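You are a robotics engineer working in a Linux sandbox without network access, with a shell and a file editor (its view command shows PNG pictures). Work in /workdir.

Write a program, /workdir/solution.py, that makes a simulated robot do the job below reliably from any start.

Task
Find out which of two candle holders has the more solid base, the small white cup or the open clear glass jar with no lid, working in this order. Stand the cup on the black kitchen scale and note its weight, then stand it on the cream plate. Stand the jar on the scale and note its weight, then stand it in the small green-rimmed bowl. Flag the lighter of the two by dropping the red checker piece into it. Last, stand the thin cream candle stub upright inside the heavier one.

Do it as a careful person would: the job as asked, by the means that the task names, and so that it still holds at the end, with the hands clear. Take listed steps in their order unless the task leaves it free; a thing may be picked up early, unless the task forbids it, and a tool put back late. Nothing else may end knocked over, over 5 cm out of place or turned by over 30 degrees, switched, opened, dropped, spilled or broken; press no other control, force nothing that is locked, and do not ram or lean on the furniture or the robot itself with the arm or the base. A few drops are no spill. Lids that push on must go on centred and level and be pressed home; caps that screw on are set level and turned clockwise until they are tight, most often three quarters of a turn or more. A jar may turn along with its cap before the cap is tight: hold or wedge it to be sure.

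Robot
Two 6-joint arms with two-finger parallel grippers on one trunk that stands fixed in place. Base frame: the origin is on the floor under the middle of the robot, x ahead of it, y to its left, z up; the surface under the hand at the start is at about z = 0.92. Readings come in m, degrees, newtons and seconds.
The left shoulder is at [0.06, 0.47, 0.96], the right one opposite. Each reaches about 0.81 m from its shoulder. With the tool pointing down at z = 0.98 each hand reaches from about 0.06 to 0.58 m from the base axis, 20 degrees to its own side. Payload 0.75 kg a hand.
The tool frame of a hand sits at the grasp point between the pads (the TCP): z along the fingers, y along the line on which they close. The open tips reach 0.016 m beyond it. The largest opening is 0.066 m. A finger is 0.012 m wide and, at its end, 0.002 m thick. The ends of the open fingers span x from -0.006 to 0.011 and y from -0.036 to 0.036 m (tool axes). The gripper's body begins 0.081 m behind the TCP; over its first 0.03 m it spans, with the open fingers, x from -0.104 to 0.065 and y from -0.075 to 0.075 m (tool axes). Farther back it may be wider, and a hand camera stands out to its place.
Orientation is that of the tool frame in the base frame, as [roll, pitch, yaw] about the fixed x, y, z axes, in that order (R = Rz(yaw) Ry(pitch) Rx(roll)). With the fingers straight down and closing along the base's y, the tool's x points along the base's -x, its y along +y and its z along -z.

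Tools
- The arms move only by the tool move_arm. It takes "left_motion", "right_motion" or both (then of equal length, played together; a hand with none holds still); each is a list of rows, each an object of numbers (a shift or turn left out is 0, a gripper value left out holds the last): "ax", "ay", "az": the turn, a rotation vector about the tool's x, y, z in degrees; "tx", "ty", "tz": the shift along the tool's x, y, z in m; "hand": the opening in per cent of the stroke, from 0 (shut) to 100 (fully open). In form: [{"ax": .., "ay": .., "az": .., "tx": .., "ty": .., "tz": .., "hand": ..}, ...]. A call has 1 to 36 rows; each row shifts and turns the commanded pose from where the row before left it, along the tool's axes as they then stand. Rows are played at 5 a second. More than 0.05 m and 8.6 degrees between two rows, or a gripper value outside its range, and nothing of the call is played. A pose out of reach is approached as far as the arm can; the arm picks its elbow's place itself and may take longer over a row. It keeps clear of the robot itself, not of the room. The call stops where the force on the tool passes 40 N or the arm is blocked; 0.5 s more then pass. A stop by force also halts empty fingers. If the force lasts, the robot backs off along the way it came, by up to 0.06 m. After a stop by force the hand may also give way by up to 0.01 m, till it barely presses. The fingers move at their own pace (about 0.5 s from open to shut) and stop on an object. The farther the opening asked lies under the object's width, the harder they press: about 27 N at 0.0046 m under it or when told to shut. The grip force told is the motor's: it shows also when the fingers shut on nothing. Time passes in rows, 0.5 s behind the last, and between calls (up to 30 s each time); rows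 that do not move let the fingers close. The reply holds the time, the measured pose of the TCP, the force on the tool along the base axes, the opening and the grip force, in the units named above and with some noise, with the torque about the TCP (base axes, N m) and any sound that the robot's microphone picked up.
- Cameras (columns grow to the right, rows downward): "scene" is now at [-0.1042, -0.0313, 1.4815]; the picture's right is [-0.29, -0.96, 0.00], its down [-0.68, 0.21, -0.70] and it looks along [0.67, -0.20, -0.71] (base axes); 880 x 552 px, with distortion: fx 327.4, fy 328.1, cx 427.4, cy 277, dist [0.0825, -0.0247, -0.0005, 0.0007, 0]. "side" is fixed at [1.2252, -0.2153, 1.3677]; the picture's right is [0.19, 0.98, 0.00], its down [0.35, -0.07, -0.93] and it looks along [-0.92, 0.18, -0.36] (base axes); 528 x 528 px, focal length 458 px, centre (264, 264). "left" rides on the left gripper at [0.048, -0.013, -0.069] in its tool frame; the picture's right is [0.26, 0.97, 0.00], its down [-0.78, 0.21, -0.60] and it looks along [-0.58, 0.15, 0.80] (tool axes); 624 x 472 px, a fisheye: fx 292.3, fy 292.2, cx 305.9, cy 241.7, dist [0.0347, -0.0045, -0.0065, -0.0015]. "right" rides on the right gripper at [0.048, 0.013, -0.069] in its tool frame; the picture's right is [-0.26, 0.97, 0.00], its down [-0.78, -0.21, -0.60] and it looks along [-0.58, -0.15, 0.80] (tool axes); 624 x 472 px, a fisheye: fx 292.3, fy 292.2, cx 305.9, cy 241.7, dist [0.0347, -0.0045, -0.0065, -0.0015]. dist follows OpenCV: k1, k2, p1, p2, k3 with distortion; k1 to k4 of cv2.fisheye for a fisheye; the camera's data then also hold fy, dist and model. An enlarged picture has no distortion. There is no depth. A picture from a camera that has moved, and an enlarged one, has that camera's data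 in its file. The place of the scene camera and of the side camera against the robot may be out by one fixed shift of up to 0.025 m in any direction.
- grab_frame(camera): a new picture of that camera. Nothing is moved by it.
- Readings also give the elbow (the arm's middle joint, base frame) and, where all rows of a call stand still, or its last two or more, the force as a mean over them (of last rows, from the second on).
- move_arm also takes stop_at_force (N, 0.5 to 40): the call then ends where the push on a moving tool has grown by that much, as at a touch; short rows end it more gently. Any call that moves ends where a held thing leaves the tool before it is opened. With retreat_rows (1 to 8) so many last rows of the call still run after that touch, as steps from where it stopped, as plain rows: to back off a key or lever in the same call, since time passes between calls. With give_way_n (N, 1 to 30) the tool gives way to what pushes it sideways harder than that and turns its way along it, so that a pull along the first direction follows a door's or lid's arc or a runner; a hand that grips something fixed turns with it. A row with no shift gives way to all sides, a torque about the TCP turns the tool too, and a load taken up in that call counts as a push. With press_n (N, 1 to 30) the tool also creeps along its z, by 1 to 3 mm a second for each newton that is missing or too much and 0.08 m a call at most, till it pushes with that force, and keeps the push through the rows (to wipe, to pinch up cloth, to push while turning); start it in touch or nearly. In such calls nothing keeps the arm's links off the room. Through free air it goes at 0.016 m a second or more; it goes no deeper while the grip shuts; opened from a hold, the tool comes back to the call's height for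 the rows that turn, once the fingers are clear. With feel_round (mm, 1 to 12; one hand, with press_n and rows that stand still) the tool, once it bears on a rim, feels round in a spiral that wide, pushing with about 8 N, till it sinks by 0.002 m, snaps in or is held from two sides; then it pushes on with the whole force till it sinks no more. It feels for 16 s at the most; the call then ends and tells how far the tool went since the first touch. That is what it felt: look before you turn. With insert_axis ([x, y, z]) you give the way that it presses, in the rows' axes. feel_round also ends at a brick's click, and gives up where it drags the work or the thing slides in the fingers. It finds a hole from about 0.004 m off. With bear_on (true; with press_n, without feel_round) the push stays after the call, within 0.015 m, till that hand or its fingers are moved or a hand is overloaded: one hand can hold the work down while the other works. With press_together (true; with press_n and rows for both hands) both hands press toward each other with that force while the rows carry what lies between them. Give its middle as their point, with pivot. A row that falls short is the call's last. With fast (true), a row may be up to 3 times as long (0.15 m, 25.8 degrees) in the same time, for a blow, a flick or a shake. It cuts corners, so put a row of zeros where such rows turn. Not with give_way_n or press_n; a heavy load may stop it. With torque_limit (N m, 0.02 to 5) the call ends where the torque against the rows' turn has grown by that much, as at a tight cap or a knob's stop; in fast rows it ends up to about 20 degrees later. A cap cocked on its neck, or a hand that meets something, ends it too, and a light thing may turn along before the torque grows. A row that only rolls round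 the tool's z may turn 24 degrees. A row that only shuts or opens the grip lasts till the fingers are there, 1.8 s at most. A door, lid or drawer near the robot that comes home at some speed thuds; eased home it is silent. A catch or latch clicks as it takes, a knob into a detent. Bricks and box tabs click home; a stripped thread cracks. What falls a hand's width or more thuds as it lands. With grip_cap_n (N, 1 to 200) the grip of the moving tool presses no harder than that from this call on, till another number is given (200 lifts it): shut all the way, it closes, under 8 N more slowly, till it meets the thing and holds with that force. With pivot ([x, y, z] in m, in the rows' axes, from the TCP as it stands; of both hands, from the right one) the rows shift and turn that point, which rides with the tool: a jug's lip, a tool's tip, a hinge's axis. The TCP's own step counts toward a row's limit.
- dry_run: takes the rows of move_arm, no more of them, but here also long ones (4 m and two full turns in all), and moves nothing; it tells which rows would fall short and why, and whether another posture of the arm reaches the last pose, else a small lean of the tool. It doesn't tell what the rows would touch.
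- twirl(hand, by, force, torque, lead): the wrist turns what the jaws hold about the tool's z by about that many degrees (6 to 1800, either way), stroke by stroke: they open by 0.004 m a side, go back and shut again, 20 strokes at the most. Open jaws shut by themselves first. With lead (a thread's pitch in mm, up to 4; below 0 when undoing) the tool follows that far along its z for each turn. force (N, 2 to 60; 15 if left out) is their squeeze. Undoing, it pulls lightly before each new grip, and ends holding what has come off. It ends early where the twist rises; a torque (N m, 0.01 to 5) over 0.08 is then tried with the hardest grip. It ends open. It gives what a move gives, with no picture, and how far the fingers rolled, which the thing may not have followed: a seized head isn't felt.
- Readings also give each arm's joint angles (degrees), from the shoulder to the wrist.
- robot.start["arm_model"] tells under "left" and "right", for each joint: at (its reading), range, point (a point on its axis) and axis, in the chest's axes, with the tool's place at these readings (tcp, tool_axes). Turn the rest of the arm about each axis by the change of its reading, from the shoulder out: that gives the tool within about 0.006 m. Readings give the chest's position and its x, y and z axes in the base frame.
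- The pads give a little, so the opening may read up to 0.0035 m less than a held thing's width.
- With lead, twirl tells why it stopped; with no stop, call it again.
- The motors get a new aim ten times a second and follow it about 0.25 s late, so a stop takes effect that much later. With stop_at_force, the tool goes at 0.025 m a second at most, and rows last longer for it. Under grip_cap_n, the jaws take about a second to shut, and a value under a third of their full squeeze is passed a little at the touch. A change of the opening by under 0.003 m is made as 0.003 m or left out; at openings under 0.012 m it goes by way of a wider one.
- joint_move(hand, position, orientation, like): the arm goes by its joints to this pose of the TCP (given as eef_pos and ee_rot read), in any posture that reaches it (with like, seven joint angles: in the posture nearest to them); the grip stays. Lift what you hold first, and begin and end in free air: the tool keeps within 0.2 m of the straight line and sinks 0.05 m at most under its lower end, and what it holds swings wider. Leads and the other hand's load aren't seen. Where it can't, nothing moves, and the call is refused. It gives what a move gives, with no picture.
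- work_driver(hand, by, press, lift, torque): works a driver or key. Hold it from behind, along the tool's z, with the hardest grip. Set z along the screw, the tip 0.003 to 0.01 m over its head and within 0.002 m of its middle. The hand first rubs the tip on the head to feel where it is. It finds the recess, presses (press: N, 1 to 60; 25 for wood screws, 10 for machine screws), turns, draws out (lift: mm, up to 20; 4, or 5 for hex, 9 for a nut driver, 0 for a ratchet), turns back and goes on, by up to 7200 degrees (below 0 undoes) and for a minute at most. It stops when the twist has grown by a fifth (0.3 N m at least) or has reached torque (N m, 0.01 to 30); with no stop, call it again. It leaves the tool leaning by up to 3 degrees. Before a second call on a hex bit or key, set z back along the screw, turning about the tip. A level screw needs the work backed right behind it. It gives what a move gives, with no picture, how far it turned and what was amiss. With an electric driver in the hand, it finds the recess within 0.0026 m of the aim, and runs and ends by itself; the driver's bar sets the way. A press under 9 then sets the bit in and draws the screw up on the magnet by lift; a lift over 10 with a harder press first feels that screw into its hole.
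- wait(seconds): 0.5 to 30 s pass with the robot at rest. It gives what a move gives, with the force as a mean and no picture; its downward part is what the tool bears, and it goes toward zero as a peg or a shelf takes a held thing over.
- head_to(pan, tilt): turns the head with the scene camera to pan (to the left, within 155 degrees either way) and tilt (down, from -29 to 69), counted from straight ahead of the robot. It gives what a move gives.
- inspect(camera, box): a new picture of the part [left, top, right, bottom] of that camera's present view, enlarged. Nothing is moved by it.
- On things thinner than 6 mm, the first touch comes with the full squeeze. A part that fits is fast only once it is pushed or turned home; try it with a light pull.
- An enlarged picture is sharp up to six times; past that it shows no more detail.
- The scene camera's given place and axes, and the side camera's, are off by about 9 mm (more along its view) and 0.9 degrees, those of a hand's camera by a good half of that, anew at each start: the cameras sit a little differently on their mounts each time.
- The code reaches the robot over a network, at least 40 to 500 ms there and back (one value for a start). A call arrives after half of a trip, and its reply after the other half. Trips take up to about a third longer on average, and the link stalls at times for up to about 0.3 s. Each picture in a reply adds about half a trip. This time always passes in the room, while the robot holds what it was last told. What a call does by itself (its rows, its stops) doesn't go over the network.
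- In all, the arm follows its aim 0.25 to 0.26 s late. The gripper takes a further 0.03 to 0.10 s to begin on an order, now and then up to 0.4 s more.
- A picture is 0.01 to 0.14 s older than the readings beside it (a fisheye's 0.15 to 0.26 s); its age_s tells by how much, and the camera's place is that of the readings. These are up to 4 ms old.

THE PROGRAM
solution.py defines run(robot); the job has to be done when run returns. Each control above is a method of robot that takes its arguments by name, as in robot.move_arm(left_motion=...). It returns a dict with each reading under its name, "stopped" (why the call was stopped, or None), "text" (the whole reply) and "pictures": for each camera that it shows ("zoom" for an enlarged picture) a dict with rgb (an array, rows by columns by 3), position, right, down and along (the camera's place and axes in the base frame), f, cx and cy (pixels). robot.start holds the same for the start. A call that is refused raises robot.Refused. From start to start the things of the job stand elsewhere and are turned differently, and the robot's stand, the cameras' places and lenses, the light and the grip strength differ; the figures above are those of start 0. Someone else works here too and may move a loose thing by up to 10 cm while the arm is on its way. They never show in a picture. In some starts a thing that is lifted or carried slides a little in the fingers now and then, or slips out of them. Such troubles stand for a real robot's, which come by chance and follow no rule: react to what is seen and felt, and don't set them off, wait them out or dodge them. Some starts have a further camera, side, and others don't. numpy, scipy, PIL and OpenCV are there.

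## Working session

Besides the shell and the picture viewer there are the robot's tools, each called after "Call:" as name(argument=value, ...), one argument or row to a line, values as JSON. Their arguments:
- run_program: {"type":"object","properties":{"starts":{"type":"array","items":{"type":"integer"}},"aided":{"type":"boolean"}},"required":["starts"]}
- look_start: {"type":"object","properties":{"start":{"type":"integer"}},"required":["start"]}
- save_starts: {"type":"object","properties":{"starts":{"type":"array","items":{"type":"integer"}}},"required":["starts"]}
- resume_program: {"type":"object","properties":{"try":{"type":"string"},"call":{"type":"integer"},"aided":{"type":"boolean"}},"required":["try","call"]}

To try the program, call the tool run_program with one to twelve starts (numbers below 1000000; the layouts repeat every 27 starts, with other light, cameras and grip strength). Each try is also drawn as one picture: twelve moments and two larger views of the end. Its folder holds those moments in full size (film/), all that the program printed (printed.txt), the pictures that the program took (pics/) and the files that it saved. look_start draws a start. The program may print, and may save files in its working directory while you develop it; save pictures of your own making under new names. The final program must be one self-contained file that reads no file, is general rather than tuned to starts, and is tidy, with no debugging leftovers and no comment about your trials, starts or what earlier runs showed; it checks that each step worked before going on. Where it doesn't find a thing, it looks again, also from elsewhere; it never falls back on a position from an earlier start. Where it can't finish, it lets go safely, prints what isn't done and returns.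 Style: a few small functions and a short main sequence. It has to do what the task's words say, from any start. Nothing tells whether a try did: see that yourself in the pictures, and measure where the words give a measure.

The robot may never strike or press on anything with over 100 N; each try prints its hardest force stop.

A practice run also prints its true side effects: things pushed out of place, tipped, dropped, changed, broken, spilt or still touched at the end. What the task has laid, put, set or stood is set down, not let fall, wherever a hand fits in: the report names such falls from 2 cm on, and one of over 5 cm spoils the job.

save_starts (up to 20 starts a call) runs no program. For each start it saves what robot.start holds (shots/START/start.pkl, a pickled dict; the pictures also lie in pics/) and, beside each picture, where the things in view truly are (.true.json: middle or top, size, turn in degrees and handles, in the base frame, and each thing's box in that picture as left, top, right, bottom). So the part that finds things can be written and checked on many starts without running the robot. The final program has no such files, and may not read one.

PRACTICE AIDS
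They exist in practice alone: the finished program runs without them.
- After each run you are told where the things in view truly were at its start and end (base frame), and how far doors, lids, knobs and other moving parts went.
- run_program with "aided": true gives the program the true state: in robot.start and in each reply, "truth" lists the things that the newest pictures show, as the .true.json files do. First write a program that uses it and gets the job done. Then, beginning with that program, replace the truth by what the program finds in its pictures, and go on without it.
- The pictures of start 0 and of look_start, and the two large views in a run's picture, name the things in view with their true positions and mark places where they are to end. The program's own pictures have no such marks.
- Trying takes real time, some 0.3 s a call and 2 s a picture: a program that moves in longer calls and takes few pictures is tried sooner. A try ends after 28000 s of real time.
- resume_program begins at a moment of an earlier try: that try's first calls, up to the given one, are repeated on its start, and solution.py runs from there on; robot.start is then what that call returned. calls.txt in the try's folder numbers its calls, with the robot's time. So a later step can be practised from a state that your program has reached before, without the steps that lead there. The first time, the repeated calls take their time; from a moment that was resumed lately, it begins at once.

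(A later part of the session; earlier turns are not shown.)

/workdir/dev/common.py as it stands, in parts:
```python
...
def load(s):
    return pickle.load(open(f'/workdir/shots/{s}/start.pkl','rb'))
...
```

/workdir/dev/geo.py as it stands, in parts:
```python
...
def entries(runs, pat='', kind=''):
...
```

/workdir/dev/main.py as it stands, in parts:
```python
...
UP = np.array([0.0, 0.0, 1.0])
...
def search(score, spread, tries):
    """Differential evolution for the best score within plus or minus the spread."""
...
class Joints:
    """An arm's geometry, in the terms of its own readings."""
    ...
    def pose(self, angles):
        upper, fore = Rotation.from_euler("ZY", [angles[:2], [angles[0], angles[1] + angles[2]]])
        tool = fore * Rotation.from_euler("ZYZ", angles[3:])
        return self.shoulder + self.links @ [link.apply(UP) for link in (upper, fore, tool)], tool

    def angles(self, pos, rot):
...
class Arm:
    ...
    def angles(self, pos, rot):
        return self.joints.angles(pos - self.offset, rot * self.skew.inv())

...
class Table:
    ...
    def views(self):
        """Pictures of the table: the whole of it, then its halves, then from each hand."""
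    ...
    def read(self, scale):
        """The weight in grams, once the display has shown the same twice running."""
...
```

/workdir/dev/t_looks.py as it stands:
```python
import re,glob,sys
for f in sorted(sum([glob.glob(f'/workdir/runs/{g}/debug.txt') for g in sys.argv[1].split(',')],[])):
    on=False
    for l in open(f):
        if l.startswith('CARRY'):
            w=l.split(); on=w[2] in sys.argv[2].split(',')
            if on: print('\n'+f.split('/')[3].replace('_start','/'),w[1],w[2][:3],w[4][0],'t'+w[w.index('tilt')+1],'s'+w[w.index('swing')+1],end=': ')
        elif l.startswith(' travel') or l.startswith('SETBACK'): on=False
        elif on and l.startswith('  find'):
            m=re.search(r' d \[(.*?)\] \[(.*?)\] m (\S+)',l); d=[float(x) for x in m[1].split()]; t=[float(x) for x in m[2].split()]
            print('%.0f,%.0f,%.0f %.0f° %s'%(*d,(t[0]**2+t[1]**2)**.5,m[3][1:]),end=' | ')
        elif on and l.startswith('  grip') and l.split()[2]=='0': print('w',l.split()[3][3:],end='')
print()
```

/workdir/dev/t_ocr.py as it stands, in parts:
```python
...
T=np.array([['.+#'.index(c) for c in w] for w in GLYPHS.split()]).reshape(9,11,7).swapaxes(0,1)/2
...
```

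Call:
run_program(
  starts=[2,5,7,1,11,15,16,26],
  aided=true,
)

```text
start 2: the program crashed; ended at 319 s after 163 calls; force stops 0; side effects: none; picture: runs/020_start2/film.png
truly, at the start (base frame, m): espresso cup middle [0.599, -0.03, 0.949], turned 0.0 degrees; kitchen scale pan top [0.438, -0.07, 0.938], turned -90.0 degrees; side plate middle [0.45, 0.17, 0.932], turned 100.0 degrees; mason jar middle [0.604, -0.132, 0.964], turned -8.0 degrees; pudding basin middle [0.505, -0.37, 0.943], turned -101.0 degrees; checker middle [0.291, -0.237, 0.924], turned 64.0 degrees; candle stub middle [0.294, 0.109, 0.952], turned -124.0 degrees; kitchen scale tare button middle [0.334, -0.125, 0.939], slid to -0.0 (shut 0.0, open 0.002); egg scale middle [0.47, 0.35, 0.962], turned 0.0 degrees; kitchen scale middle [0.42, -0.07, 0.929], turned -90.0 degrees; egg scale pan middle [0.518, 0.35, 0.967], slid to 0.0001 (shut 0.0, open 0.006)
truly, at the end (base frame, m): espresso cup middle [0.454, 0.169, 0.954], turned 36.0 degrees; kitchen scale pan top [0.438, -0.07, 0.938], turned -90.0 degrees; side plate middle [0.45, 0.17, 0.932], turned 100.0 degrees; mason jar middle [0.506, -0.37, 0.971], turned -25.0 degrees; pudding basin middle [0.505, -0.37, 0.943], turned -101.0 degrees; checker middle [0.291, -0.237, 0.924], turned 64.0 degrees; candle stub middle [0.294, 0.109, 0.952], turned -124.0 degrees; egg scale middle [0.47, 0.35, 0.962], turned 0.0 degrees; egg scale pan middle [0.518, 0.35, 0.967], slid to 0.0001 (shut 0.0, open 0.006); kitchen scale tare button middle [0.334, -0.125, 0.939], slid to -0.0 (shut 0.0, open 0.002)
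truly, parts that move: kitchen scale tare button slides from 0 (shut) to 2 (open) mm: -0 at the start, -0 to -0 on the way, -0 at the end; egg scale pan slides from 0 (shut) to 6 (open) mm: 0.1 at the start, 0.1 to 0.1 on the way, 0.1 at the end
The cup weighs 149 g.
The jar weighs 132 g.
Traceback (most recent call last):
  File "solution.py", line 929, in run
    try: _run(REC)
         ~~~~^^^^^
  File "solution.py", line 857, in run
    bring(table, thing, holder)
    ~~~~~^^^^^^^^^^^^^^^^^^^^^^
  File "solution.py", line 814, in bring
    stopover = table.things[0] if thing.mouth else Thing("table", 0, 0, DARK, 0, mouth=0.06, top=foot)
                                                   ~~~~~^^^^^^^^^^^^^^^^^^^^^^^^^^^^^^^^^^^^^^^^^^^^^^
TypeError: Thing.__init__() missing 1 required positional argument: 'least_by_hand'

start 5: the program crashed; ended at 269 s after 150 calls; force stops 0; side effects: none; picture: runs/020_start5/film.png
truly, at the start (base frame, m): espresso cup middle [0.599, -0.03, 0.949], turned 0.0 degrees; kitchen scale pan top [0.438, -0.07, 0.938], turned -90.0 degrees; side plate middle [0.49, 0.15, 0.932], turned -92.0 degrees; mason jar middle [0.669, -0.162, 0.964], turned -158.0 degrees; pudding basin middle [0.495, -0.343, 0.943], turned 60.0 degrees; checker middle [0.359, -0.249, 0.924], turned 134.0 degrees; candle stub middle [0.3, 0.125, 0.952], turned 149.0 degrees; kitchen scale tare button middle [0.334, -0.125, 0.939], slid to -0.0 (shut 0.0, open 0.002); egg scale middle [0.47, 0.35, 0.962], turned 0.0 degrees; kitchen scale middle [0.42, -0.07, 0.929], turned -90.0 degrees; egg scale pan middle [0.518, 0.35, 0.967], slid to 0.0001 (shut 0.0, open 0.006)
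truly, at the end (base frame, m): espresso cup middle [0.502, 0.152, 0.954], turned 12.0 degrees; kitchen scale pan top [0.438, -0.07, 0.938], turned -90.0 degrees; side plate middle [0.49, 0.15, 0.932], turned -92.0 degrees; mason jar middle [0.495, -0.343, 0.971], turned -161.0 degrees; pudding basin middle [0.495, -0.343, 0.943], turned 60.0 degrees; checker middle [0.359, -0.249, 0.924], turned 134.0 degrees; candle stub middle [0.3, 0.125, 0.952], turned 149.0 degrees; egg scale middle [0.47, 0.35, 0.962], turned 0.0 degrees; egg scale pan middle [0.518, 0.35, 0.967], slid to 0.0001 (shut 0.0, open 0.006); kitchen scale tare button middle [0.334, -0.125, 0.939], slid to -0.0 (shut 0.0, open 0.002)
truly, parts that move: kitchen scale tare button slides from 0 (shut) to 2 (open) mm: -0 at the start, -0 to -0 on the way, -0 at the end; egg scale pan slides from 0 (shut) to 6 (open) mm: 0.1 at the start, 0.1 to 0.1 on the way, 0.1 at the end; island drawer slides from 0 (shut) to 410 (open) mm: 0 at the start, 0 to 0 on the way, 0 at the end
The cup weighs 149 g.
The jar weighs 132 g.
Traceback (most recent call last):
  File "solution.py", line 929, in run
    try: _run(REC)
         ~~~~^^^^^
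  File "solution.py", line 857, in run
    bring(table, thing, holder)
    ~~~~~^^^^^^^^^^^^^^^^^^^^^^
  File "solution.py", line 814, in bring
    stopover = table.things[0] if thing.mouth else Thing("table", 0, 0, DARK, 0, mouth=0.06, top=foot)
                                                   ~~~~~^^^^^^^^^^^^^^^^^^^^^^^^^^^^^^^^^^^^^^^^^^^^^^
TypeError: Thing.__init__() missing 1 required positional argument: 'least_by_hand'

start 7: the program crashed; ended at 376 s after 207 calls; force stops 0; side effects: none; picture: runs/020_start7/film.png
truly, at the start (base frame, m): espresso cup middle [0.655, -0.073, 0.949], turned -32.0 degrees; kitchen scale pan top [0.388, -0.02, 0.938], turned -90.0 degrees; side plate middle [0.43, 0.242, 0.932], turned -2.0 degrees; mason jar middle [0.564, -0.229, 0.964], turned 178.0 degrees; pudding basin middle [0.42, -0.241, 0.943], turned 68.0 degrees; checker middle [0.271, -0.292, 0.924], turned -28.0 degrees; candle stub middle [0.248, 0.175, 0.952], turned 45.0 degrees; egg scale middle [0.42, 0.4, 0.962], turned 0.0 degrees; kitchen scale tare button middle [0.284, -0.075, 0.939], slid to -0.0 (shut 0.0, open 0.002); egg scale pan middle [0.468, 0.4, 0.967], slid to 0.0001 (shut 0.0, open 0.006); kitchen scale middle [0.37, -0.02, 0.929], turned -90.0 degrees
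truly, at the end (base frame, m): espresso cup middle [0.413, 0.254, 0.954], turned 133.0 degrees; kitchen scale pan top [0.388, -0.02, 0.938], turned -90.0 degrees; side plate middle [0.43, 0.242, 0.932], turned -2.0 degrees; mason jar middle [0.422, -0.243, 0.971], turned 180.0 degrees; pudding basin middle [0.42, -0.241, 0.943], turned 68.0 degrees; checker middle [0.271, -0.292, 0.924], turned -28.0 degrees; candle stub middle [0.248, 0.175, 0.952], turned 45.0 degrees; egg scale middle [0.42, 0.4, 0.962], turned 0.0 degrees; egg scale pan middle [0.468, 0.4, 0.967], slid to 0.0001 (shut 0.0, open 0.006); kitchen scale tare button middle [0.284, -0.075, 0.939], slid to -0.0 (shut 0.0, open 0.002)
truly, parts that move: kitchen scale tare button slides from 0 (shut) to 2 (open) mm: -0 at the start, -0 to -0 on the way, -0 at the end; egg scale pan slides from 0 (shut) to 6 (open) mm: 0.1 at the start, 0.1 to 0.1 on the way, 0.1 at the end
Looking again: the right hand is held up on its way.
The cup weighs 149 g.
Looking again: the right hand has lost its hold.
The jar weighs 132 g.
Traceback (most recent call last):
  File "solution.py", line 929, in run
    try: _run(REC)
         ~~~~^^^^^
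  File "solution.py", line 857, in run
    bring(table, thing, holder)
    ~~~~~^^^^^^^^^^^^^^^^^^^^^^
  File "solution.py", line 814, in bring
    stopover = table.things[0] if thing.mouth else Thing("table", 0, 0, DARK, 0, mouth=0.06, top=foot)
                                                   ~~~~~^^^^^^^^^^^^^^^^^^^^^^^^^^^^^^^^^^^^^^^^^^^^^^
TypeError: Thing.__init__() missing 1 required positional argument: 'least_by_hand'

start 1: the program crashed; ended at 262 s after 149 calls; force stops 0; side effects: none; picture: runs/020_start1/film.png
truly, at the start (base frame, m): espresso cup middle [0.675, -0.097, 0.949], turned 40.0 degrees; kitchen scale pan top [0.438, -0.07, 0.938], turned -90.0 degrees; side plate middle [0.492, 0.182, 0.932], turned -7.0 degrees; mason jar middle [0.637, -0.218, 0.964], turned 128.0 degrees; pudding basin middle [0.527, -0.362, 0.943], turned 110.0 degrees; checker middle [0.311, -0.239, 0.924], turned 92.0 degrees; candle stub middle [0.339, 0.238, 0.952], turned 165.0 degrees; kitchen scale tare button middle [0.334, -0.125, 0.939], slid to -0.0 (shut 0.0, open 0.002); egg scale middle [0.47, 0.35, 0.962], turned 0.0 degrees; kitchen scale middle [0.42, -0.07, 0.929], turned -90.0 degrees; egg scale pan middle [0.518, 0.35, 0.967], slid to 0.0001 (shut 0.0, open 0.006)
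truly, at the end (base frame, m): espresso cup middle [0.48, 0.205, 0.954], turned 107.0 degrees; kitchen scale pan top [0.438, -0.07, 0.938], turned -90.0 degrees; side plate middle [0.492, 0.182, 0.932], turned -7.0 degrees; mason jar middle [0.528, -0.364, 0.971], turned 117.0 degrees; pudding basin middle [0.527, -0.362, 0.943], turned 110.0 degrees; checker middle [0.311, -0.239, 0.924], turned 92.0 degrees; candle stub middle [0.339, 0.238, 0.952], turned 165.0 degrees; egg scale middle [0.47, 0.35, 0.962], turned 0.0 degrees; egg scale pan middle [0.518, 0.35, 0.967], slid to 0.0001 (shut 0.0, open 0.006); kitchen scale tare button middle [0.334, -0.125, 0.939], slid to -0.0 (shut 0.0, open 0.002)
truly, parts that move: kitchen scale tare button slides from 0 (shut) to 2 (open) mm: -0 at the start, -0 to -0 on the way, -0 at the end; egg scale pan slides from 0 (shut) to 6 (open) mm: 0.1 at the start, 0.1 to 0.1 on the way, 0.1 at the end; island drawer slides from 0 (shut) to 410 (open) mm: 0 at the start, 0 to 0 on the way, 0 at the end
The cup weighs 148 g.
The jar weighs 132 g.
Traceback (most recent call last):
  File "solution.py", line 929, in run
    try: _run(REC)
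         ~~~~^^^^^
  File "solution.py", line 857, in run
    bring(table, thing, holder)
    ~~~~~^^^^^^^^^^^^^^^^^^^^^^
  File "solution.py", line 814, in bring
    stopover = table.things[0] if thing.mouth else Thing("table", 0, 0, DARK, 0, mouth=0.06, top=foot)
                                                   ~~~~~^^^^^^^^^^^^^^^^^^^^^^^^^^^^^^^^^^^^^^^^^^^^^^
TypeError: Thing.__init__() missing 1 required positional argument: 'least_by_hand'

start 11: the program crashed; ended at 273 s after 184 calls; force stops 0; side effects: none; picture: runs/020_start11/film.png
truly, at the start (base frame, m): espresso cup middle [0.599, -0.13, 0.949], turned 0.0 degrees; kitchen scale pan top [0.438, -0.17, 0.938], turned -90.0 degrees; side plate middle [0.49, 0.05, 0.932], turned -92.0 degrees; mason jar middle [0.593, -0.226, 0.964], turned -55.0 degrees; pudding basin middle [0.504, -0.474, 0.943], turned 92.0 degrees; checker middle [0.321, -0.293, 0.924], turned 38.0 degrees; candle stub middle [0.358, 0.103, 0.952], turned -129.0 degrees; kitchen scale tare button middle [0.334, -0.225, 0.939], slid to -0.0 (shut 0.0, open 0.002); kitchen scale middle [0.42, -0.17, 0.929], turned -90.0 degrees; egg scale middle [0.47, 0.25, 0.962], turned 0.0 degrees; egg scale pan middle [0.518, 0.25, 0.967], slid to 0.0001 (shut 0.0, open 0.006)
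truly, at the end (base frame, m): espresso cup middle [0.498, 0.069, 0.954], turned 37.0 degrees; kitchen scale pan top [0.438, -0.17, 0.938], turned -90.0 degrees; side plate middle [0.49, 0.05, 0.932], turned -92.0 degrees; mason jar middle [0.506, -0.473, 0.971], turned -94.0 degrees; pudding basin middle [0.504, -0.474, 0.943], turned 92.0 degrees; checker middle [0.321, -0.293, 0.924], turned 38.0 degrees; candle stub middle [0.358, 0.103, 0.952], turned -129.0 degrees; kitchen scale tare button middle [0.334, -0.225, 0.939], slid to -0.0 (shut 0.0, open 0.002); egg scale middle [0.47, 0.25, 0.962], turned 0.0 degrees; egg scale pan middle [0.518, 0.25, 0.967], slid to 0.0001 (shut 0.0, open 0.006); kitchen scale middle [0.42, -0.17, 0.929], turned -90.0 degrees
truly, parts that move: kitchen scale tare button slides from 0 (shut) to 2 (open) mm: -0 at the start, -0 to -0 on the way, -0 at the end; egg scale pan slides from 0 (shut) to 6 (open) mm: 0.1 at the start, 0.1 to 0.1 on the way, 0.1 at the end
The cup weighs 149 g.
The jar weighs 132 g.
Looking again: the jar is not where it was.
Traceback (most recent call last):
  File "solution.py", line 929, in run
    try: _run(REC)
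         ~~~~^^^^^
  File "solution.py", line 857, in run
    bring(table, thing, holder)
    ~~~~~^^^^^^^^^^^^^^^^^^^^^^
  File "solution.py", line 814, in bring
    stopover = table.things[0] if thing.mouth else Thing("table", 0, 0, DARK, 0, mouth=0.06, top=foot)
                                                   ~~~~~^^^^^^^^^^^^^^^^^^^^^^^^^^^^^^^^^^^^^^^^^^^^^^
TypeError: Thing.__init__() missing 1 required positional argument: 'least_by_hand'

start 15: the program crashed; ended at 305 s after 192 calls; force stops 0; side effects: none; picture: runs/020_start15/film.png
truly, at the start (base frame, m): espresso cup middle [0.625, -0.038, 0.949], turned 180.0 degrees; kitchen scale pan top [0.388, -0.02, 0.938], turned -90.0 degrees; side plate middle [0.44, 0.2, 0.932], turned -92.0 degrees; mason jar middle [0.564, -0.248, 0.964], turned -173.0 degrees; pudding basin middle [0.413, -0.295, 0.943], turned 37.0 degrees; checker middle [0.295, -0.254, 0.924], turned -85.0 degrees; candle stub middle [0.251, 0.104, 0.952], turned 70.0 degrees; egg scale middle [0.42, 0.4, 0.962], turned 0.0 degrees; kitchen scale tare button middle [0.284, -0.075, 0.939], slid to -0.0 (shut 0.0, open 0.002); egg scale pan middle [0.468, 0.4, 0.967], slid to 0.0001 (shut 0.0, open 0.006); kitchen scale middle [0.37, -0.02, 0.929], turned -90.0 degrees
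truly, at the end (base frame, m): espresso cup middle [0.441, 0.179, 0.954], turned -84.0 degrees; kitchen scale pan top [0.388, -0.02, 0.938], turned -90.0 degrees; side plate middle [0.44, 0.2, 0.932], turned -92.0 degrees; mason jar middle [0.413, -0.293, 0.971], turned -170.0 degrees; pudding basin middle [0.413, -0.295, 0.943], turned 37.0 degrees; checker middle [0.295, -0.254, 0.924], turned -85.0 degrees; candle stub middle [0.251, 0.104, 0.952], turned 70.0 degrees; egg scale middle [0.42, 0.4, 0.962], turned 0.0 degrees; egg scale pan middle [0.468, 0.4, 0.967], slid to 0.0001 (shut 0.0, open 0.006)
truly, parts that move: kitchen scale tare button slides from 0 (shut) to 2 (open) mm: -0 at the start, -0 to -0 on the way, -0 at the end; egg scale pan slides from 0 (shut) to 6 (open) mm: 0.1 at the start, 0.1 to 0.1 on the way, 0.1 at the end
The cup weighs 148 g.
Looking again: the cup is not where it was.
The jar weighs 132 g.
Traceback (most recent call last):
  File "solution.py", line 929, in run
    try: _run(REC)
         ~~~~^^^^^
  File "solution.py", line 857, in run
    bring(table, thing, holder)
    ~~~~~^^^^^^^^^^^^^^^^^^^^^^
  File "solution.py", line 814, in bring
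    stopover = table.things[0] if thing.mouth else Thing("table", 0, 0, DARK, 0, mouth=0.06, top=foot)
                                                   ~~~~~^^^^^^^^^^^^^^^^^^^^^^^^^^^^^^^^^^^^^^^^^^^^^^
TypeError: Thing.__init__() missing 1 required positional argument: 'least_by_hand'

start 16: the program crashed; ended at 307 s after 168 calls; force stops 0; side effects: none; picture: runs/020_start16/film.png
truly, at the start (base frame, m): espresso cup middle [0.582, -0.048, 0.949], turned -62.0 degrees; kitchen scale pan top [0.388, -0.02, 0.938], turned -90.0 degrees; side plate middle [0.44, 0.2, 0.932], turned -92.0 degrees; mason jar middle [0.631, -0.169, 0.964], turned 139.0 degrees; pudding basin middle [0.465, -0.232, 0.943], turned -92.0 degrees; checker middle [0.323, -0.146, 0.924], turned -127.0 degrees; candle stub middle [0.3, 0.203, 0.952], turned -167.0 degrees; egg scale middle [0.42, 0.4, 0.962], turned 0.0 degrees; kitchen scale tare button middle [0.284, -0.075, 0.939], slid to -0.0 (shut 0.0, open 0.002); egg scale pan middle [0.468, 0.4, 0.967], slid to 0.0001 (shut 0.0, open 0.006); kitchen scale middle [0.37, -0.02, 0.929], turned -90.0 degrees
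truly, at the end (base frame, m): espresso cup middle [0.443, 0.185, 0.954], turned -57.0 degrees; kitchen scale pan top [0.388, -0.02, 0.938], turned -90.0 degrees; side plate middle [0.44, 0.2, 0.932], turned -92.0 degrees; mason jar middle [0.465, -0.235, 0.971], turned 142.0 degrees; pudding basin middle [0.465, -0.232, 0.943], turned -92.0 degrees; checker middle [0.323, -0.146, 0.924], turned -127.0 degrees; candle stub middle [0.3, 0.203, 0.952], turned -167.0 degrees; egg scale middle [0.42, 0.4, 0.962], turned 0.0 degrees; egg scale pan middle [0.468, 0.4, 0.967], slid to 0.0001 (shut 0.0, open 0.006); kitchen scale tare button middle [0.284, -0.075, 0.939], slid to -0.0 (shut 0.0, open 0.002)
truly, parts that move: kitchen scale tare button slides from 0 (shut) to 2 (open) mm: -0 at the start, -0 to -0 on the way, -0 at the end; egg scale pan slides from 0 (shut) to 6 (open) mm: 0.1 at the start, 0.1 to 0.1 on the way, 0.1 at the end
The cup weighs 149 g.
The jar weighs 132 g.
Traceback (most recent call last):
  File "solution.py", line 929, in run
    try: _run(REC)
         ~~~~^^^^^
  File "solution.py", line 857, in run
    bring(table, thing, holder)
    ~~~~~^^^^^^^^^^^^^^^^^^^^^^
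  File "solution.py", line 814, in bring
    stopover = table.things[0] if thing.mouth else Thing("table", 0, 0, DARK, 0, mouth=0.06, top=foot)
                                                   ~~~~~^^^^^^^^^^^^^^^^^^^^^^^^^^^^^^^^^^^^^^^^^^^^^^
TypeError: Thing.__init__() missing 1 required positional argument: 'least_by_hand'

start 26: the program crashed; ended at 321 s after 192 calls; force stops 0; side effects: none; picture: runs/020_start26/film.png
truly, at the start (base frame, m): espresso cup middle [0.587, -0.041, 0.949], turned -178.0 degrees; kitchen scale pan top [0.388, -0.02, 0.938], turned -90.0 degrees; side plate middle [0.432, 0.212, 0.932], turned -173.0 degrees; mason jar middle [0.617, -0.202, 0.964], turned 86.0 degrees; pudding basin middle [0.44, -0.257, 0.943], turned 21.0 degrees; checker middle [0.266, -0.225, 0.924], turned -80.0 degrees; candle stub middle [0.28, 0.16, 0.952], turned 112.0 degrees; egg scale middle [0.42, 0.4, 0.962], turned 0.0 degrees; egg scale pan middle [0.468, 0.4, 0.967], slid to 0.0001 (shut 0.0, open 0.006); kitchen scale tare button middle [0.284, -0.075, 0.939], slid to -0.0 (shut 0.0, open 0.002); kitchen scale middle [0.37, -0.02, 0.929], turned -90.0 degrees
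truly, at the end (base frame, m): espresso cup middle [0.442, 0.201, 0.954], turned -60.0 degrees; kitchen scale pan top [0.388, -0.02, 0.938], turned -90.0 degrees; side plate middle [0.433, 0.222, 0.932], turned -169.0 degrees; mason jar middle [0.441, -0.256, 0.971], turned 90.0 degrees; pudding basin middle [0.44, -0.257, 0.943], turned 21.0 degrees; checker middle [0.266, -0.225, 0.924], turned -80.0 degrees; candle stub middle [0.28, 0.16, 0.952], turned 112.0 degrees; egg scale middle [0.42, 0.4, 0.962], turned 0.0 degrees; egg scale pan middle [0.468, 0.4, 0.967], slid to 0.0001 (shut 0.0, open 0.006)
truly, parts that move: egg scale pan slides from 0 (shut) to 6 (open) mm: 0.1 at the start, 0.1 to 0.1 on the way, 0.1 at the end; kitchen scale tare button slides from 0 (shut) to 2 (open) mm: -0 at the start, -0 to -0 on the way, -0 at the end
The cup weighs 149 g.
Looking again: the left hand has lost its hold.
The jar weighs 132 g.
Traceback (most recent call last):
  File "solution.py", line 929, in run
    try: _run(REC)
         ~~~~^^^^^
  File "solution.py", line 857, in run
    bring(table, thing, holder)
    ~~~~~^^^^^^^^^^^^^^^^^^^^^^
  File "solution.py", line 814, in bring
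    stopover = table.things[0] if thing.mouth else Thing("table", 0, 0, DARK, 0, mouth=0.06, top=foot)
                                                   ~~~~~^^^^^^^^^^^^^^^^^^^^^^^^^^^^^^^^^^^^^^^^^^^^^^
TypeError: Thing.__init__() missing 1 required positional argument: 'least_by_hand'
```

```bash
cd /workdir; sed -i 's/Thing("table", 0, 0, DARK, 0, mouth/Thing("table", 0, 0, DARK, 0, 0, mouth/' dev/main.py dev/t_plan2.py
cat > dev/why.sh <<'E'
#!/bin/bash
# why.sh RUN [before] [after]: context of each setback
grep -v -E "^  scene" /workdir/runs/$1/debug.txt | grep -E -B${2:-8} -A${3:-1} "^SETBACK" | sed -E 's/ TRUE/ T/; s/\.[0-9]+([], ])/\1/g' >/dev/null
grep -v -E "^  scene" /workdir/runs/$1/debug.txt | grep -E -B${2:-8} -A${3:-1} "^SETBACK" | sed -E 's/^ +//; s/ +/ /g' | cut -c1-160
E
chmod +x dev/why.sh; for s in 7 11 15 26; do echo "== $s"; dev/why.sh 020_start$s 7 0; done; grep -c -E "SHORT|SOUND" runs/020*/debug.txt; python dev/t_looks.py '020*' cup; grep -h touch runs/020*/debug.txt | awk '{printf "%s ", $NF}'
```

```text
== 7
grip 23 100 0.066 0.1 shift [0.0 0.1 0.9]
mv 24 r 59.3 d [90.5 89.8 -57.0] err [1.3 -0.6 -0.1] 0.1 F [-13.3, -15.0, 1.6] w 0.066 q [77, -79, 23]
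mv 25 r 60.5 d [-0.5 1.0 0.0] err [1.6 -0.2 0.3] 0.1 F [-13.0, -15.7, 1.2] w 0.066 q [76, -79, 23]
mv 26 r 61.6 d [-2.4 -0.2 -0.2] err [1.5 0.7 -1.0] 0.2 F [15.9, 15.7, -3.9] w 0.066 q [76, -80, 23]
find 27 cup [613.8 -57.6 982.4] d [6.3 -9.6 2.3] [-0.8 2. 0. ] m 0.50 TRUE [638.5 -62.7 978.0] tilt 0 yaw -32.0
mv 28 r 64.4 d [43.3 7.9 -40.2] err [3.3 -4.7 25.4] 2.5 F [-16.0, -15.1, 9.8] w 0.066 q [64, -71, 22]
mv 29 r 66.0 d [-3.3 4.7 -25.4] err [5.1 -6.2 24.7] 2.2 F [-14.8, -18.3, 18.5] w 0.066 q [64, -70, 21]
SETBACK 29 the right hand is held up on its way
--
grip 118 0 0.0567 32.9 shift [0.5 0.1 -0.7]
travel
mv 119 r 233.2 d [0.0 0.0 29.1] err [-1.0 0.5 -8.1] 1.1 F [-1.2, -0.4, -11.1] w 0.0567 q [79, -7, 50]
mv 120 r 234.3 d [0.6 0.3 8.1] err [-0.7 -0.8 -0.6] 0.1 F [-1.9, -0.5, -10.7] w 0.0567 q [78, -7, 51]
mv 121 r 235.5 d [1.1 0.0 0.6] err [0.7 0.2 3.9] 0.2 F [21.1, 12.2, 3.9] w 0.0567 q [78, -7, 50]
mv 122 r 236.7 d [-0.6 -0.3 -3.9] err [0.0 0.1 -0.6] 0.2 F [20.6, 11.2, 3.3] w 0.0567 q [79, -7, 49]
STOP 123 stopped in row 7 (right hand): the held thing left the tool; the commanded pose is now the measured one
SETBACK 123 the right hand has lost its hold
== 11
grip 134 100 0.0659 0.0 shift [0.2 0.4 0.5]
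mv 135 r 203.7 d [11.9 11.5 -53.7] err [0.4 -0.1 3.0] 0.3 F [3.5, 2.6, 8.0] w 0.0659 q [74, 1, 77]
mv 136 r 204.7 d [-0.2 -0.2 -3.0] err [0.1 0.8 -2.3] 0.1 F [14.4, 11.6, 8.1] w 0.0659 q [75, 1, 76]
mv 137 r 205.6 d [-0.5 -0.4 2.3] err [-0.6 0.3 -2.3] 0.3 F [-1.9, -3.9, -10.0] w 0.0659 q [75, 1, 76]
mv 138 r 206.6 d [0.8 -0.4 2.3] err [-1.2 0.2 -0.7] 0.1 F [-7.0, -4.8, -4.5] w 0.0659 q [74, 1, 77]
mv 139 r 207.5 d [0.6 -0.7 0.0] err [-0.6 0.9 0.2] 0.0 F [-8.6, -6.2, -4.7] w 0.0659 q [74, 1, 77]
find 140 jar [457.4 -171.4 1018.5] d [-1.3 0.7 -11.1] [2. 1.8 0. ] m 0.09 TRUE [381.0 -146.0 1026.5] tilt 0 yaw -45.0
SETBACK 140 the jar is not where it was
== 15
CARRY 58 cup plate left (0, 0, -0.022) tilt 38 swing -30 handle -57 cost 0.90 rot [ -0. -0. -144.] skew [-0.9 0.7 3.2]
pick
mv 59 l 113.3 d [91.7 -403.9 -88.8] err [0.2 3.5 0.3] 0.3 F [-11.4, 12.3, -5.7] w 0.0659 q [77, 30, 62]
find 60 cup [408.1 -14.1 1000.0] d [1.9 2.3 4.0] [-2.1 -1.5 0. ] m 0.63 TRUE [389.2 -24.1 996.0] tilt 0 yaw -146.0
grip 61 100 0.0659 0.0 shift [0.2 -0.4 0.5]
mv 62 l 117.2 d [2.6 -51.5 -43.7] err [0.4 -0.5 0.2] 0.1 F [-12.2, 14.9, -3.6] w 0.0659 q [74, 31, 54]
find 63 cup [403.6 -22.6 999.1] d [-2.6 -11.2 2.2] [-4.1 0.1 0. ] m 0.08 TRUE [337.4 10.6 996.0] tilt 0 yaw -147.0
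SETBACK 63 the cup is not where it was
== 26
mv 65 l 125.0 d [3.1 -6.3 -13.2] err [-0.4 0.0 -0.7] 0.2 F [-14.2, 16.6, -4.0] w 0.066 q [76, 18, 49]
grip 66 0 0.0605 33.0 shift [-0.1 -0.3 0.0]
travel
mv 67 l 127.6 d [0.0 0.0 27.0] err [-0.6 1.0 -5.1] 0.9 F [-0.7, 1.1, -11.3] w 0.0605 q [72, 17, 54]
mv 68 l 128.6 d [0.3 -1.1 5.1] err [0.0 0.9 1.7] 0.2 F [-11.3, 15.3, -10.0] w 0.0605 q [71, 16, 55]
mv 69 l 129.7 d [0.3 -0.8 -1.7] err [0.5 -0.3 0.1] 0.2 F [17.0, -20.0, 3.2] w 0.0605 q [72, 17, 53]
STOP 70 stopped in row 9 (left hand): the held thing left the tool; the commanded pose is now the measured one
SETBACK 70 the left hand has lost its hold
runs/020_start1/debug.txt:0
runs/020_start11/debug.txt:0
runs/020_start15/debug.txt:0
runs/020_start16/debug.txt:0
runs/020_start2/debug.txt:0
runs/020_start26/debug.txt:0
runs/020_start5/debug.txt:0
runs/020_start7/debug.txt:0

020/1 22 cup r t66 s-20: -2,22,12 3° .60 | -0,-8,2 2° .49 | w 615
020/1 52 cup l t62 s-30: -8,-8,5 3° .47 | 3,5,1 2° .41 | w 619
020/11 20 cup r t42 s-30: -6,1,-6 1° .64 | 0,-5,5 2° .59 | 5,1,0 0° .50 | w 609
020/11 53 cup r t54 s10: 10,-7,10 3° .54 | 0,-3,-1 2° .49 | w 619
020/15 20 cup r t70 s-10: -0,-2,2 3° .47 | 6,2,3 3° .31 | w 613
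020/15 58 cup l t38 s-30: 2,2,4 3° .63 | -3,-11,2 4° .08 | 
020/15 71 cup l t22 s-40: -0,5,3 0° .73 | 0,-1,0 0° .70 | 1,-2,-0 0° .57 | w 616
020/16 20 cup l t66 s-10: 11,8,6 2° .55 | -5,3,3 1° .45 | w 612
020/16 61 cup l t34 s0: -3,2,3 2° .66 | 1,-0,3 1° .62 | 1,-3,-1 1° .52 | w 623
020/2 20 cup r t54 s-10: -4,0,-0 2° .55 | 4,2,4 1° .45 | w 615
020/2 57 cup l t50 s20: 10,13,-10 3° .56 | 1,-1,4 1° .53 | w 621
020/26 20 cup r t66 s-20: -0,-1,-5 1° .52 | -3,-5,4 1° .45 | w 621
020/26 53 cup l t34 s-20: -4,2,-4 2° .63 | -2,-0,2 1° .58 | 2,-2,-1 1° .49 | w 605
020/26 78 cup l t27 s-35: -1,7,-5 2° .73 | -1,-1,0 1° .71 | -1,-1,-0 0° .64 | w 607
020/5 20 cup r t54 s0: 2,-2,-1 2° .53 | 1,1,4 3° .46 | w 619
020/5 55 cup l t50 s10: -2,0,3 1° .56 | 2,0,3 1° .53 | w 619
020/7 20 cup r t66 s-10: -16,39,9 2° .53 | 6,-10,2 2° .50 | 
020/7 37 cup r t41 s-3: 16,-8,-0 2° .59 | -10,8,-8 1° .52 | -2,1,-0 1° .48 | w 619
020/7 75 cup l t38 s-0: -1,4,-2 1° .61 | 4,1,1 0° .55 | 3,-4,-1 0° .42 | w 616
1.4 4.2 1.3 0.6 3.3 3.6 4.3 0.0 4.9 1.6 -0.1 -0.1 3.2 2.7 4.5 -1.3 -2.3 -4.1 1.7 -0.2 1.5 -0.7 4.2 0.3 0.8 4.8 -0.5 0.8 5.9 -3.6 2.9 -1.0 
```

```bash
cd /workdir/dev; export OMP_NUM_THREADS=1; cat > t_bias.py <<'E'
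import sys,warnings,re,json; warnings.simplefilter('ignore')
from ov import *; from main import *; import tr; from common import load
from scipy.optimize import least_squares
def data(run,side):
    J=Joints(load(int(run.split('start')[1])%27),side); txt=open(f'/workdir/runs/{run}/debug.txt').read()
    cs=np.array(re.search(rf'align {side} cam \[(.*?)\]',txt)[1].split(),float)/1000; D=[]
    for e in geo.entries(run,'',side):
        for f in e['finds']:
            n=f['name']
            if f['match']<dict(scale=.4,cup=.44,jar=.33,bowl=.33).get(n,9) or (e['tag'].startswith(('lower','travel')) and e['tag'].split()[1]==n) or tr.NAMES.get(n,'kitchen scale') not in e['fresh']: continue
            p=json.load(open(e['file'][:-4]+'.json')); r=e['read']; pos=np.array(r[side+'_eef_pos']); rot=Rotation.from_euler('xyz',r[side+'_ee_rot'],degrees=True)
            A=rot.inv().apply([p[k] for k in('right','down','along')]); eye=rot.inv().apply(p['position']-pos)+cs
            M=A.T@f['axes']; D.append(dict(n=e['n'],name=n,q=J.angles(pos,rot),p=eye+M@(f['top']-f['eye']),R=Rotation.from_matrix(M)*Rotation.from_rotvec(f['turn']),true=tr.top(e['truth'],n)))
    return J,D
def resid(J,d,x):
    pos,rot=J.pose(d['q']+x[:6]); rot=rot*Rotation.from_rotvec(x[6:9]); R=rot*d['R']
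    return pos+rot.apply(d['p'])-d['true'], (R.as_rotvec() if d['name']=='scale' else np.cross(UP,R.apply(UP)))
if __name__=='__main__':
  for run in sys.argv[1].split(','):
    for side in ('left','right'):
        J,D=data(run,side)
        def F(x): return np.r_[np.concatenate([np.r_[a/.002,b/.02] for a,b in (resid(J,d,x) for d in D)]),x[:6]/.05,x[6:]/.01]
        x=least_squares(F,np.zeros(9),loss='soft_l1').x; r=[resid(J,d,x) for d in D]; r0=[resid(J,d,0*x) for d in D]
        print(run,side,len(D),np.degrees(x).round(1),'mm',np.round(np.percentile([norm(a)*1000 for a,b in r],[50,100]),1),'deg',np.round(np.degrees(np.percentile([norm(b) for a,b in r],[50,100])),1),'raw',np.round(np.percentile([norm(a)*1000 for a,b in r0],[50,100])))
        if len(sys.argv)>2:
            for d,(a,b) in zip(D,r): print('   ',d['n'],d['name'],np.degrees(d['q']).round(),(a*1000).round(1),np.degrees(b).round(1))
E
python t_bias.py 020_start7 v; python t_bias.py 020_start1,020_start2,020_start5,020_start11,020_start15,020_start16,020_start26,019_start2
```

```text
020_start7 left 4 [-2.4  0.5 -0.5  4.8 -1.9  2.1 -0.1 -0.   0.1] mm [1.7 3. ] deg [0.5 0.8] raw [14. 21.]
    13 scale [-59.  -2.  93.  -0.  49.   0.] [ 0.5 -0.6 -2. ] [0.5 0.5 0. ]
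    77 cup [-55.  19.  74.  -5.  52.  -4.] [-1.   0.6  0.3] [-0.6 -0.6  0. ]
    81 cup [-55.  29.  70.  -5.  44.  -2.] [-1.1  0.6  0.4] [-0.1 -0.3  0. ]
    106 cup [-29.  -4. 112.  -6.  35.   0.] [2.9 0.3 0.8] [-0.3  0.1  0. ]
020_start7 right 20 [-2.4 -0.6  1.   5.2 -0.  -0.3  0.   0.8 -0. ] mm [ 3.1 41.4] deg [ 0.4 57.3] raw [11. 38.]
    17 scale [ 56. -13. 102.   0.  51.  -0.] [ 1.9  2.5 -3.7] [-0.7  0.4 -1.6]
    22 cup [ 47.  17.  94. -77.  24.  82.] [ 0.6  4.2 -8.2] [-0.3  0.5  0. ]
    27 cup [ 46.  44.  65. -80.  23.  84.] [ 2.1  1.1 -3.3] [-0.8  2.6  0. ]
    39 cup [ 34.  21.  73.   2.  46. 163.] [-16.4 -22.2 -21.1] [ 38.3 -42.6   0. ]
    44 cup [ 32.  41.  54.   4.  45. 160.] [-19.1 -24.7 -23.6] [ 38.3 -42.6   0. ]
    48 cup [ 33.  46.  54.   3.  40. 161.] [-19.6 -26.2 -25.2] [ 39.4 -41.6   0. ]
    69 cup [ 57.  12.  94. -11.  28.   8.] [ 3.1  2.9 -0.1] [ 1.1  0.1 -0. ]
    111 jar [28. 15. 75. -5. 56.  2.] [-0.5 -0.8  1.7] [-0.4 -0.1  0. ]
    114 jar [28. 25. 71. -7. 49.  3.] [-1.  -1.5  1.8] [-0.2  0.   0. ]
    116 jar [28. 28. 71. -8. 46.  4.] [-1.2 -1.3  2.3] [-0.2  0.1  0. ]
    133 jar [34. 16. 71. -6. 61.  2.] [-0.6  0.1  1.1] [-0.3  0.1  0. ]
    136 jar [34. 26. 68. -7. 55.  2.] [-0.8 -0.8  2.1] [-0.   0.1  0. ]
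    139 jar [34. 28. 70. -6. 51.  3.] [-1.1 -0.7  2.4] [-0.1  0.   0. ]
    150 jar [57. 31. 62. -6. 56.  2.] [0.  1.2 1.2] [ 0.2 -0.6  0. ]
    161 jar [56. 24. 65. -6. 59.  1.] [1.3 2.6 1.6] [-0.2  0.2  0. ]
    169 jar [56. 16. 70. -6. 59.  1.] [1.2 2.6 1.3] [-0.4  0.1  0. ]
    176 jar [56. 26. 67. -6. 52.  2.] [1.1 2.1 2. ] [-0.1  0.2  0. ]
    178 jar [56. 28. 67. -6. 49.  3.] [1.  2.1 2.1] [-0.2  0.2  0. ]
    188 bowl [36.  2. 95. -7. 49.  3.] [-2.9  0.8  0.8] [-0.5  1.1  0. ]
    204 jar [ 36.  -5. 102.  -6.  48.   2.] [-1.2  1.1  0.7] [-0.4 -0.   0. ]
020_start1 left 2 [-0.6 -1.5  2.   0.8 -2.8  2.6  0.2  0.2  0.1] mm [0.8 1.1] deg [0.6 0.7] raw [ 9. 13.]
020_start1 right 12 [-1.4 -0.5  0.6  3.3  0.3  1.  -0.3 -0.6  0. ] mm [1.8 7.6] deg [0.3 1.2] raw [ 7. 22.]
020_start2 left 3 [-2.1 -0.7  1.6  4.7 -3.2 -0.7 -0.4  0.  -0. ] mm [1.3 2. ] deg [0.5 1.1] raw [22. 25.]
020_start2 right 12 [ 0.2  0.   0.1 -0.5  0.4 -2.2 -0.1  0.2 -0.1] mm [1.5 4.9] deg [0.4 1.5] raw [4. 8.]
020_start5 left 3 [-0.  -0.2  0.8  1.3  0.3  0.8 -0.1  0.2  0. ] mm [1.1 1.4] deg [1.  1.6] raw [ 9. 13.]
020_start5 right 11 [ 0.7 -0.7  1.1 -1.3 -1.2 -2.3 -0.1  0.2 -0.1] mm [2.1 4.1] deg [0.5 2. ] raw [4. 9.]
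020_start11 left 1 [-0.1 -0.7  0.3 -0.5 -0.5  0.8  0.1 -0.1  0. ] mm [0.2 0.2] deg [0.8 0.8] raw [10. 10.]
020_start11 right 17 [ 0.6  0.7 -0.8 -2.5  1.6 -3.1 -0.3  0.4 -0.1] mm [2.2 3.6] deg [0.5 2.4] raw [ 7. 14.]
020_start15 left 7 [ 0.1  0.4 -0.6  1.2  1.6  1.9  0.1  0.4  0.1] mm [1.5 2.4] deg [0.9 1.5] raw [ 7. 13.]
020_start15 right 12 [ 0.1 -0.3  0.5 -0.  -0.6 -2.8  0.2 -0.6 -0.1] mm [1.6 5.3] deg [0.2 1.1] raw [1. 7.]
020_start16 left 8 [-0.5  0.4 -0.2  2.1  0.5  4.1  0.   0.5  0.1] mm [1.5 3.8] deg [0.8 2. ] raw [ 8. 11.]
020_start16 right 9 [-0.4  0.4 -0.1 -0.1  0.8  3.8 -0.1  0.2  0.1] mm [1.  2.2] deg [0.4 0.8] raw [ 7. 10.]
020_start26 left 8 [ 0.3  0.4 -2.  -1.3  2.1 -0.1 -0.1  0.3 -0. ] mm [ 6.6 11.1] deg [ 1.6 22.7] raw [ 8. 18.]
020_start26 right 11 [ 0.1  0.2  0.  -1.1  1.   4.   0.4 -0.4  0.1] mm [1.6 8.1] deg [0.2 0.9] raw [ 7. 11.]
019_start2 left 3 [-2.1 -0.4  1.1  4.9 -2.8 -0.8 -0.1 -0.2 -0. ] mm [1.9 4.5] deg [2.2 2.4] raw [31. 31.]
019_start2 right 13 [ 0.2 -0.3  0.4 -0.5  0.5 -1.9  0.1  0.  -0.1] mm [2.8 6.9] deg [0.6 1.5] raw [ 5. 11.]
```

```bash
cd /workdir
export OMP_NUM_THREADS=1; grep -v "^  scene" runs/020_start7/debug.txt | sed -n '/SETBACK 29/,/CARRY/p' | cut -c1-150; cd dev; python ov.py 020_start7:22,27,36,44 2 600
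```

```text
SETBACK 29 the right hand is held up on its way
 let_go
  grip 30 100 0.066 0.0 shift [0.1 0.2 -0.1]
    mv 31 r 70.5 d [-69.8 -33.0 50.0] err [-2.8 9.9 -44.1] 4.4 F [15.7, 14.6, -4.8] w 0.066 q [85, -76, 22]
  grip 32 100 0.066 0.0 shift [-0.2 -0.1 0.0]
    mv 33 r 74.0 d [-93.3 -45.5 69.2] err [-1.2 0.7 0.6] 0.5 F [12.1, 13.9, 0.3] w 0.066 q [103, -70, 28]
    mv 34 r 79.4 d [-132.4 -333.9 89.5] err [-2.3 0.1 2.7] 0.8 F [0.4, 0.6, -10.1] w 0.066 q [92, -6, 100]
 trace
  find 35 cup [582.6 -142.6 950.7] d [92.6 -72.6 -27.3] [ 57.1 -65.2   0. ] m 0.55 TRUE [630.0 -113.0 943.0] tilt 89 yaw -47.0
  find 36 cup [609.5 -117.0 963.8] d [5.1 6.5 -14.2] [0. 0. 0.] m 0.12 TRUE [630.0 -113.0 943.0] tilt 89 yaw -47.0
  find 36 cup [593.6 -145.9 942.5] d [-10.8 -22.4 -35.5] [ 57.4 -64.5   0. ] m 0.58 TRUE [630.0 -113.0 943.0] tilt 89 yaw -47.0
 survey
CARRY 37 cup scale right (0, 0, -0.022) tilt 41 swing -3 handle -88 cost 7.24 rot [ 89. -19. -57.] skew [-3.5  0.3  2.9]
```

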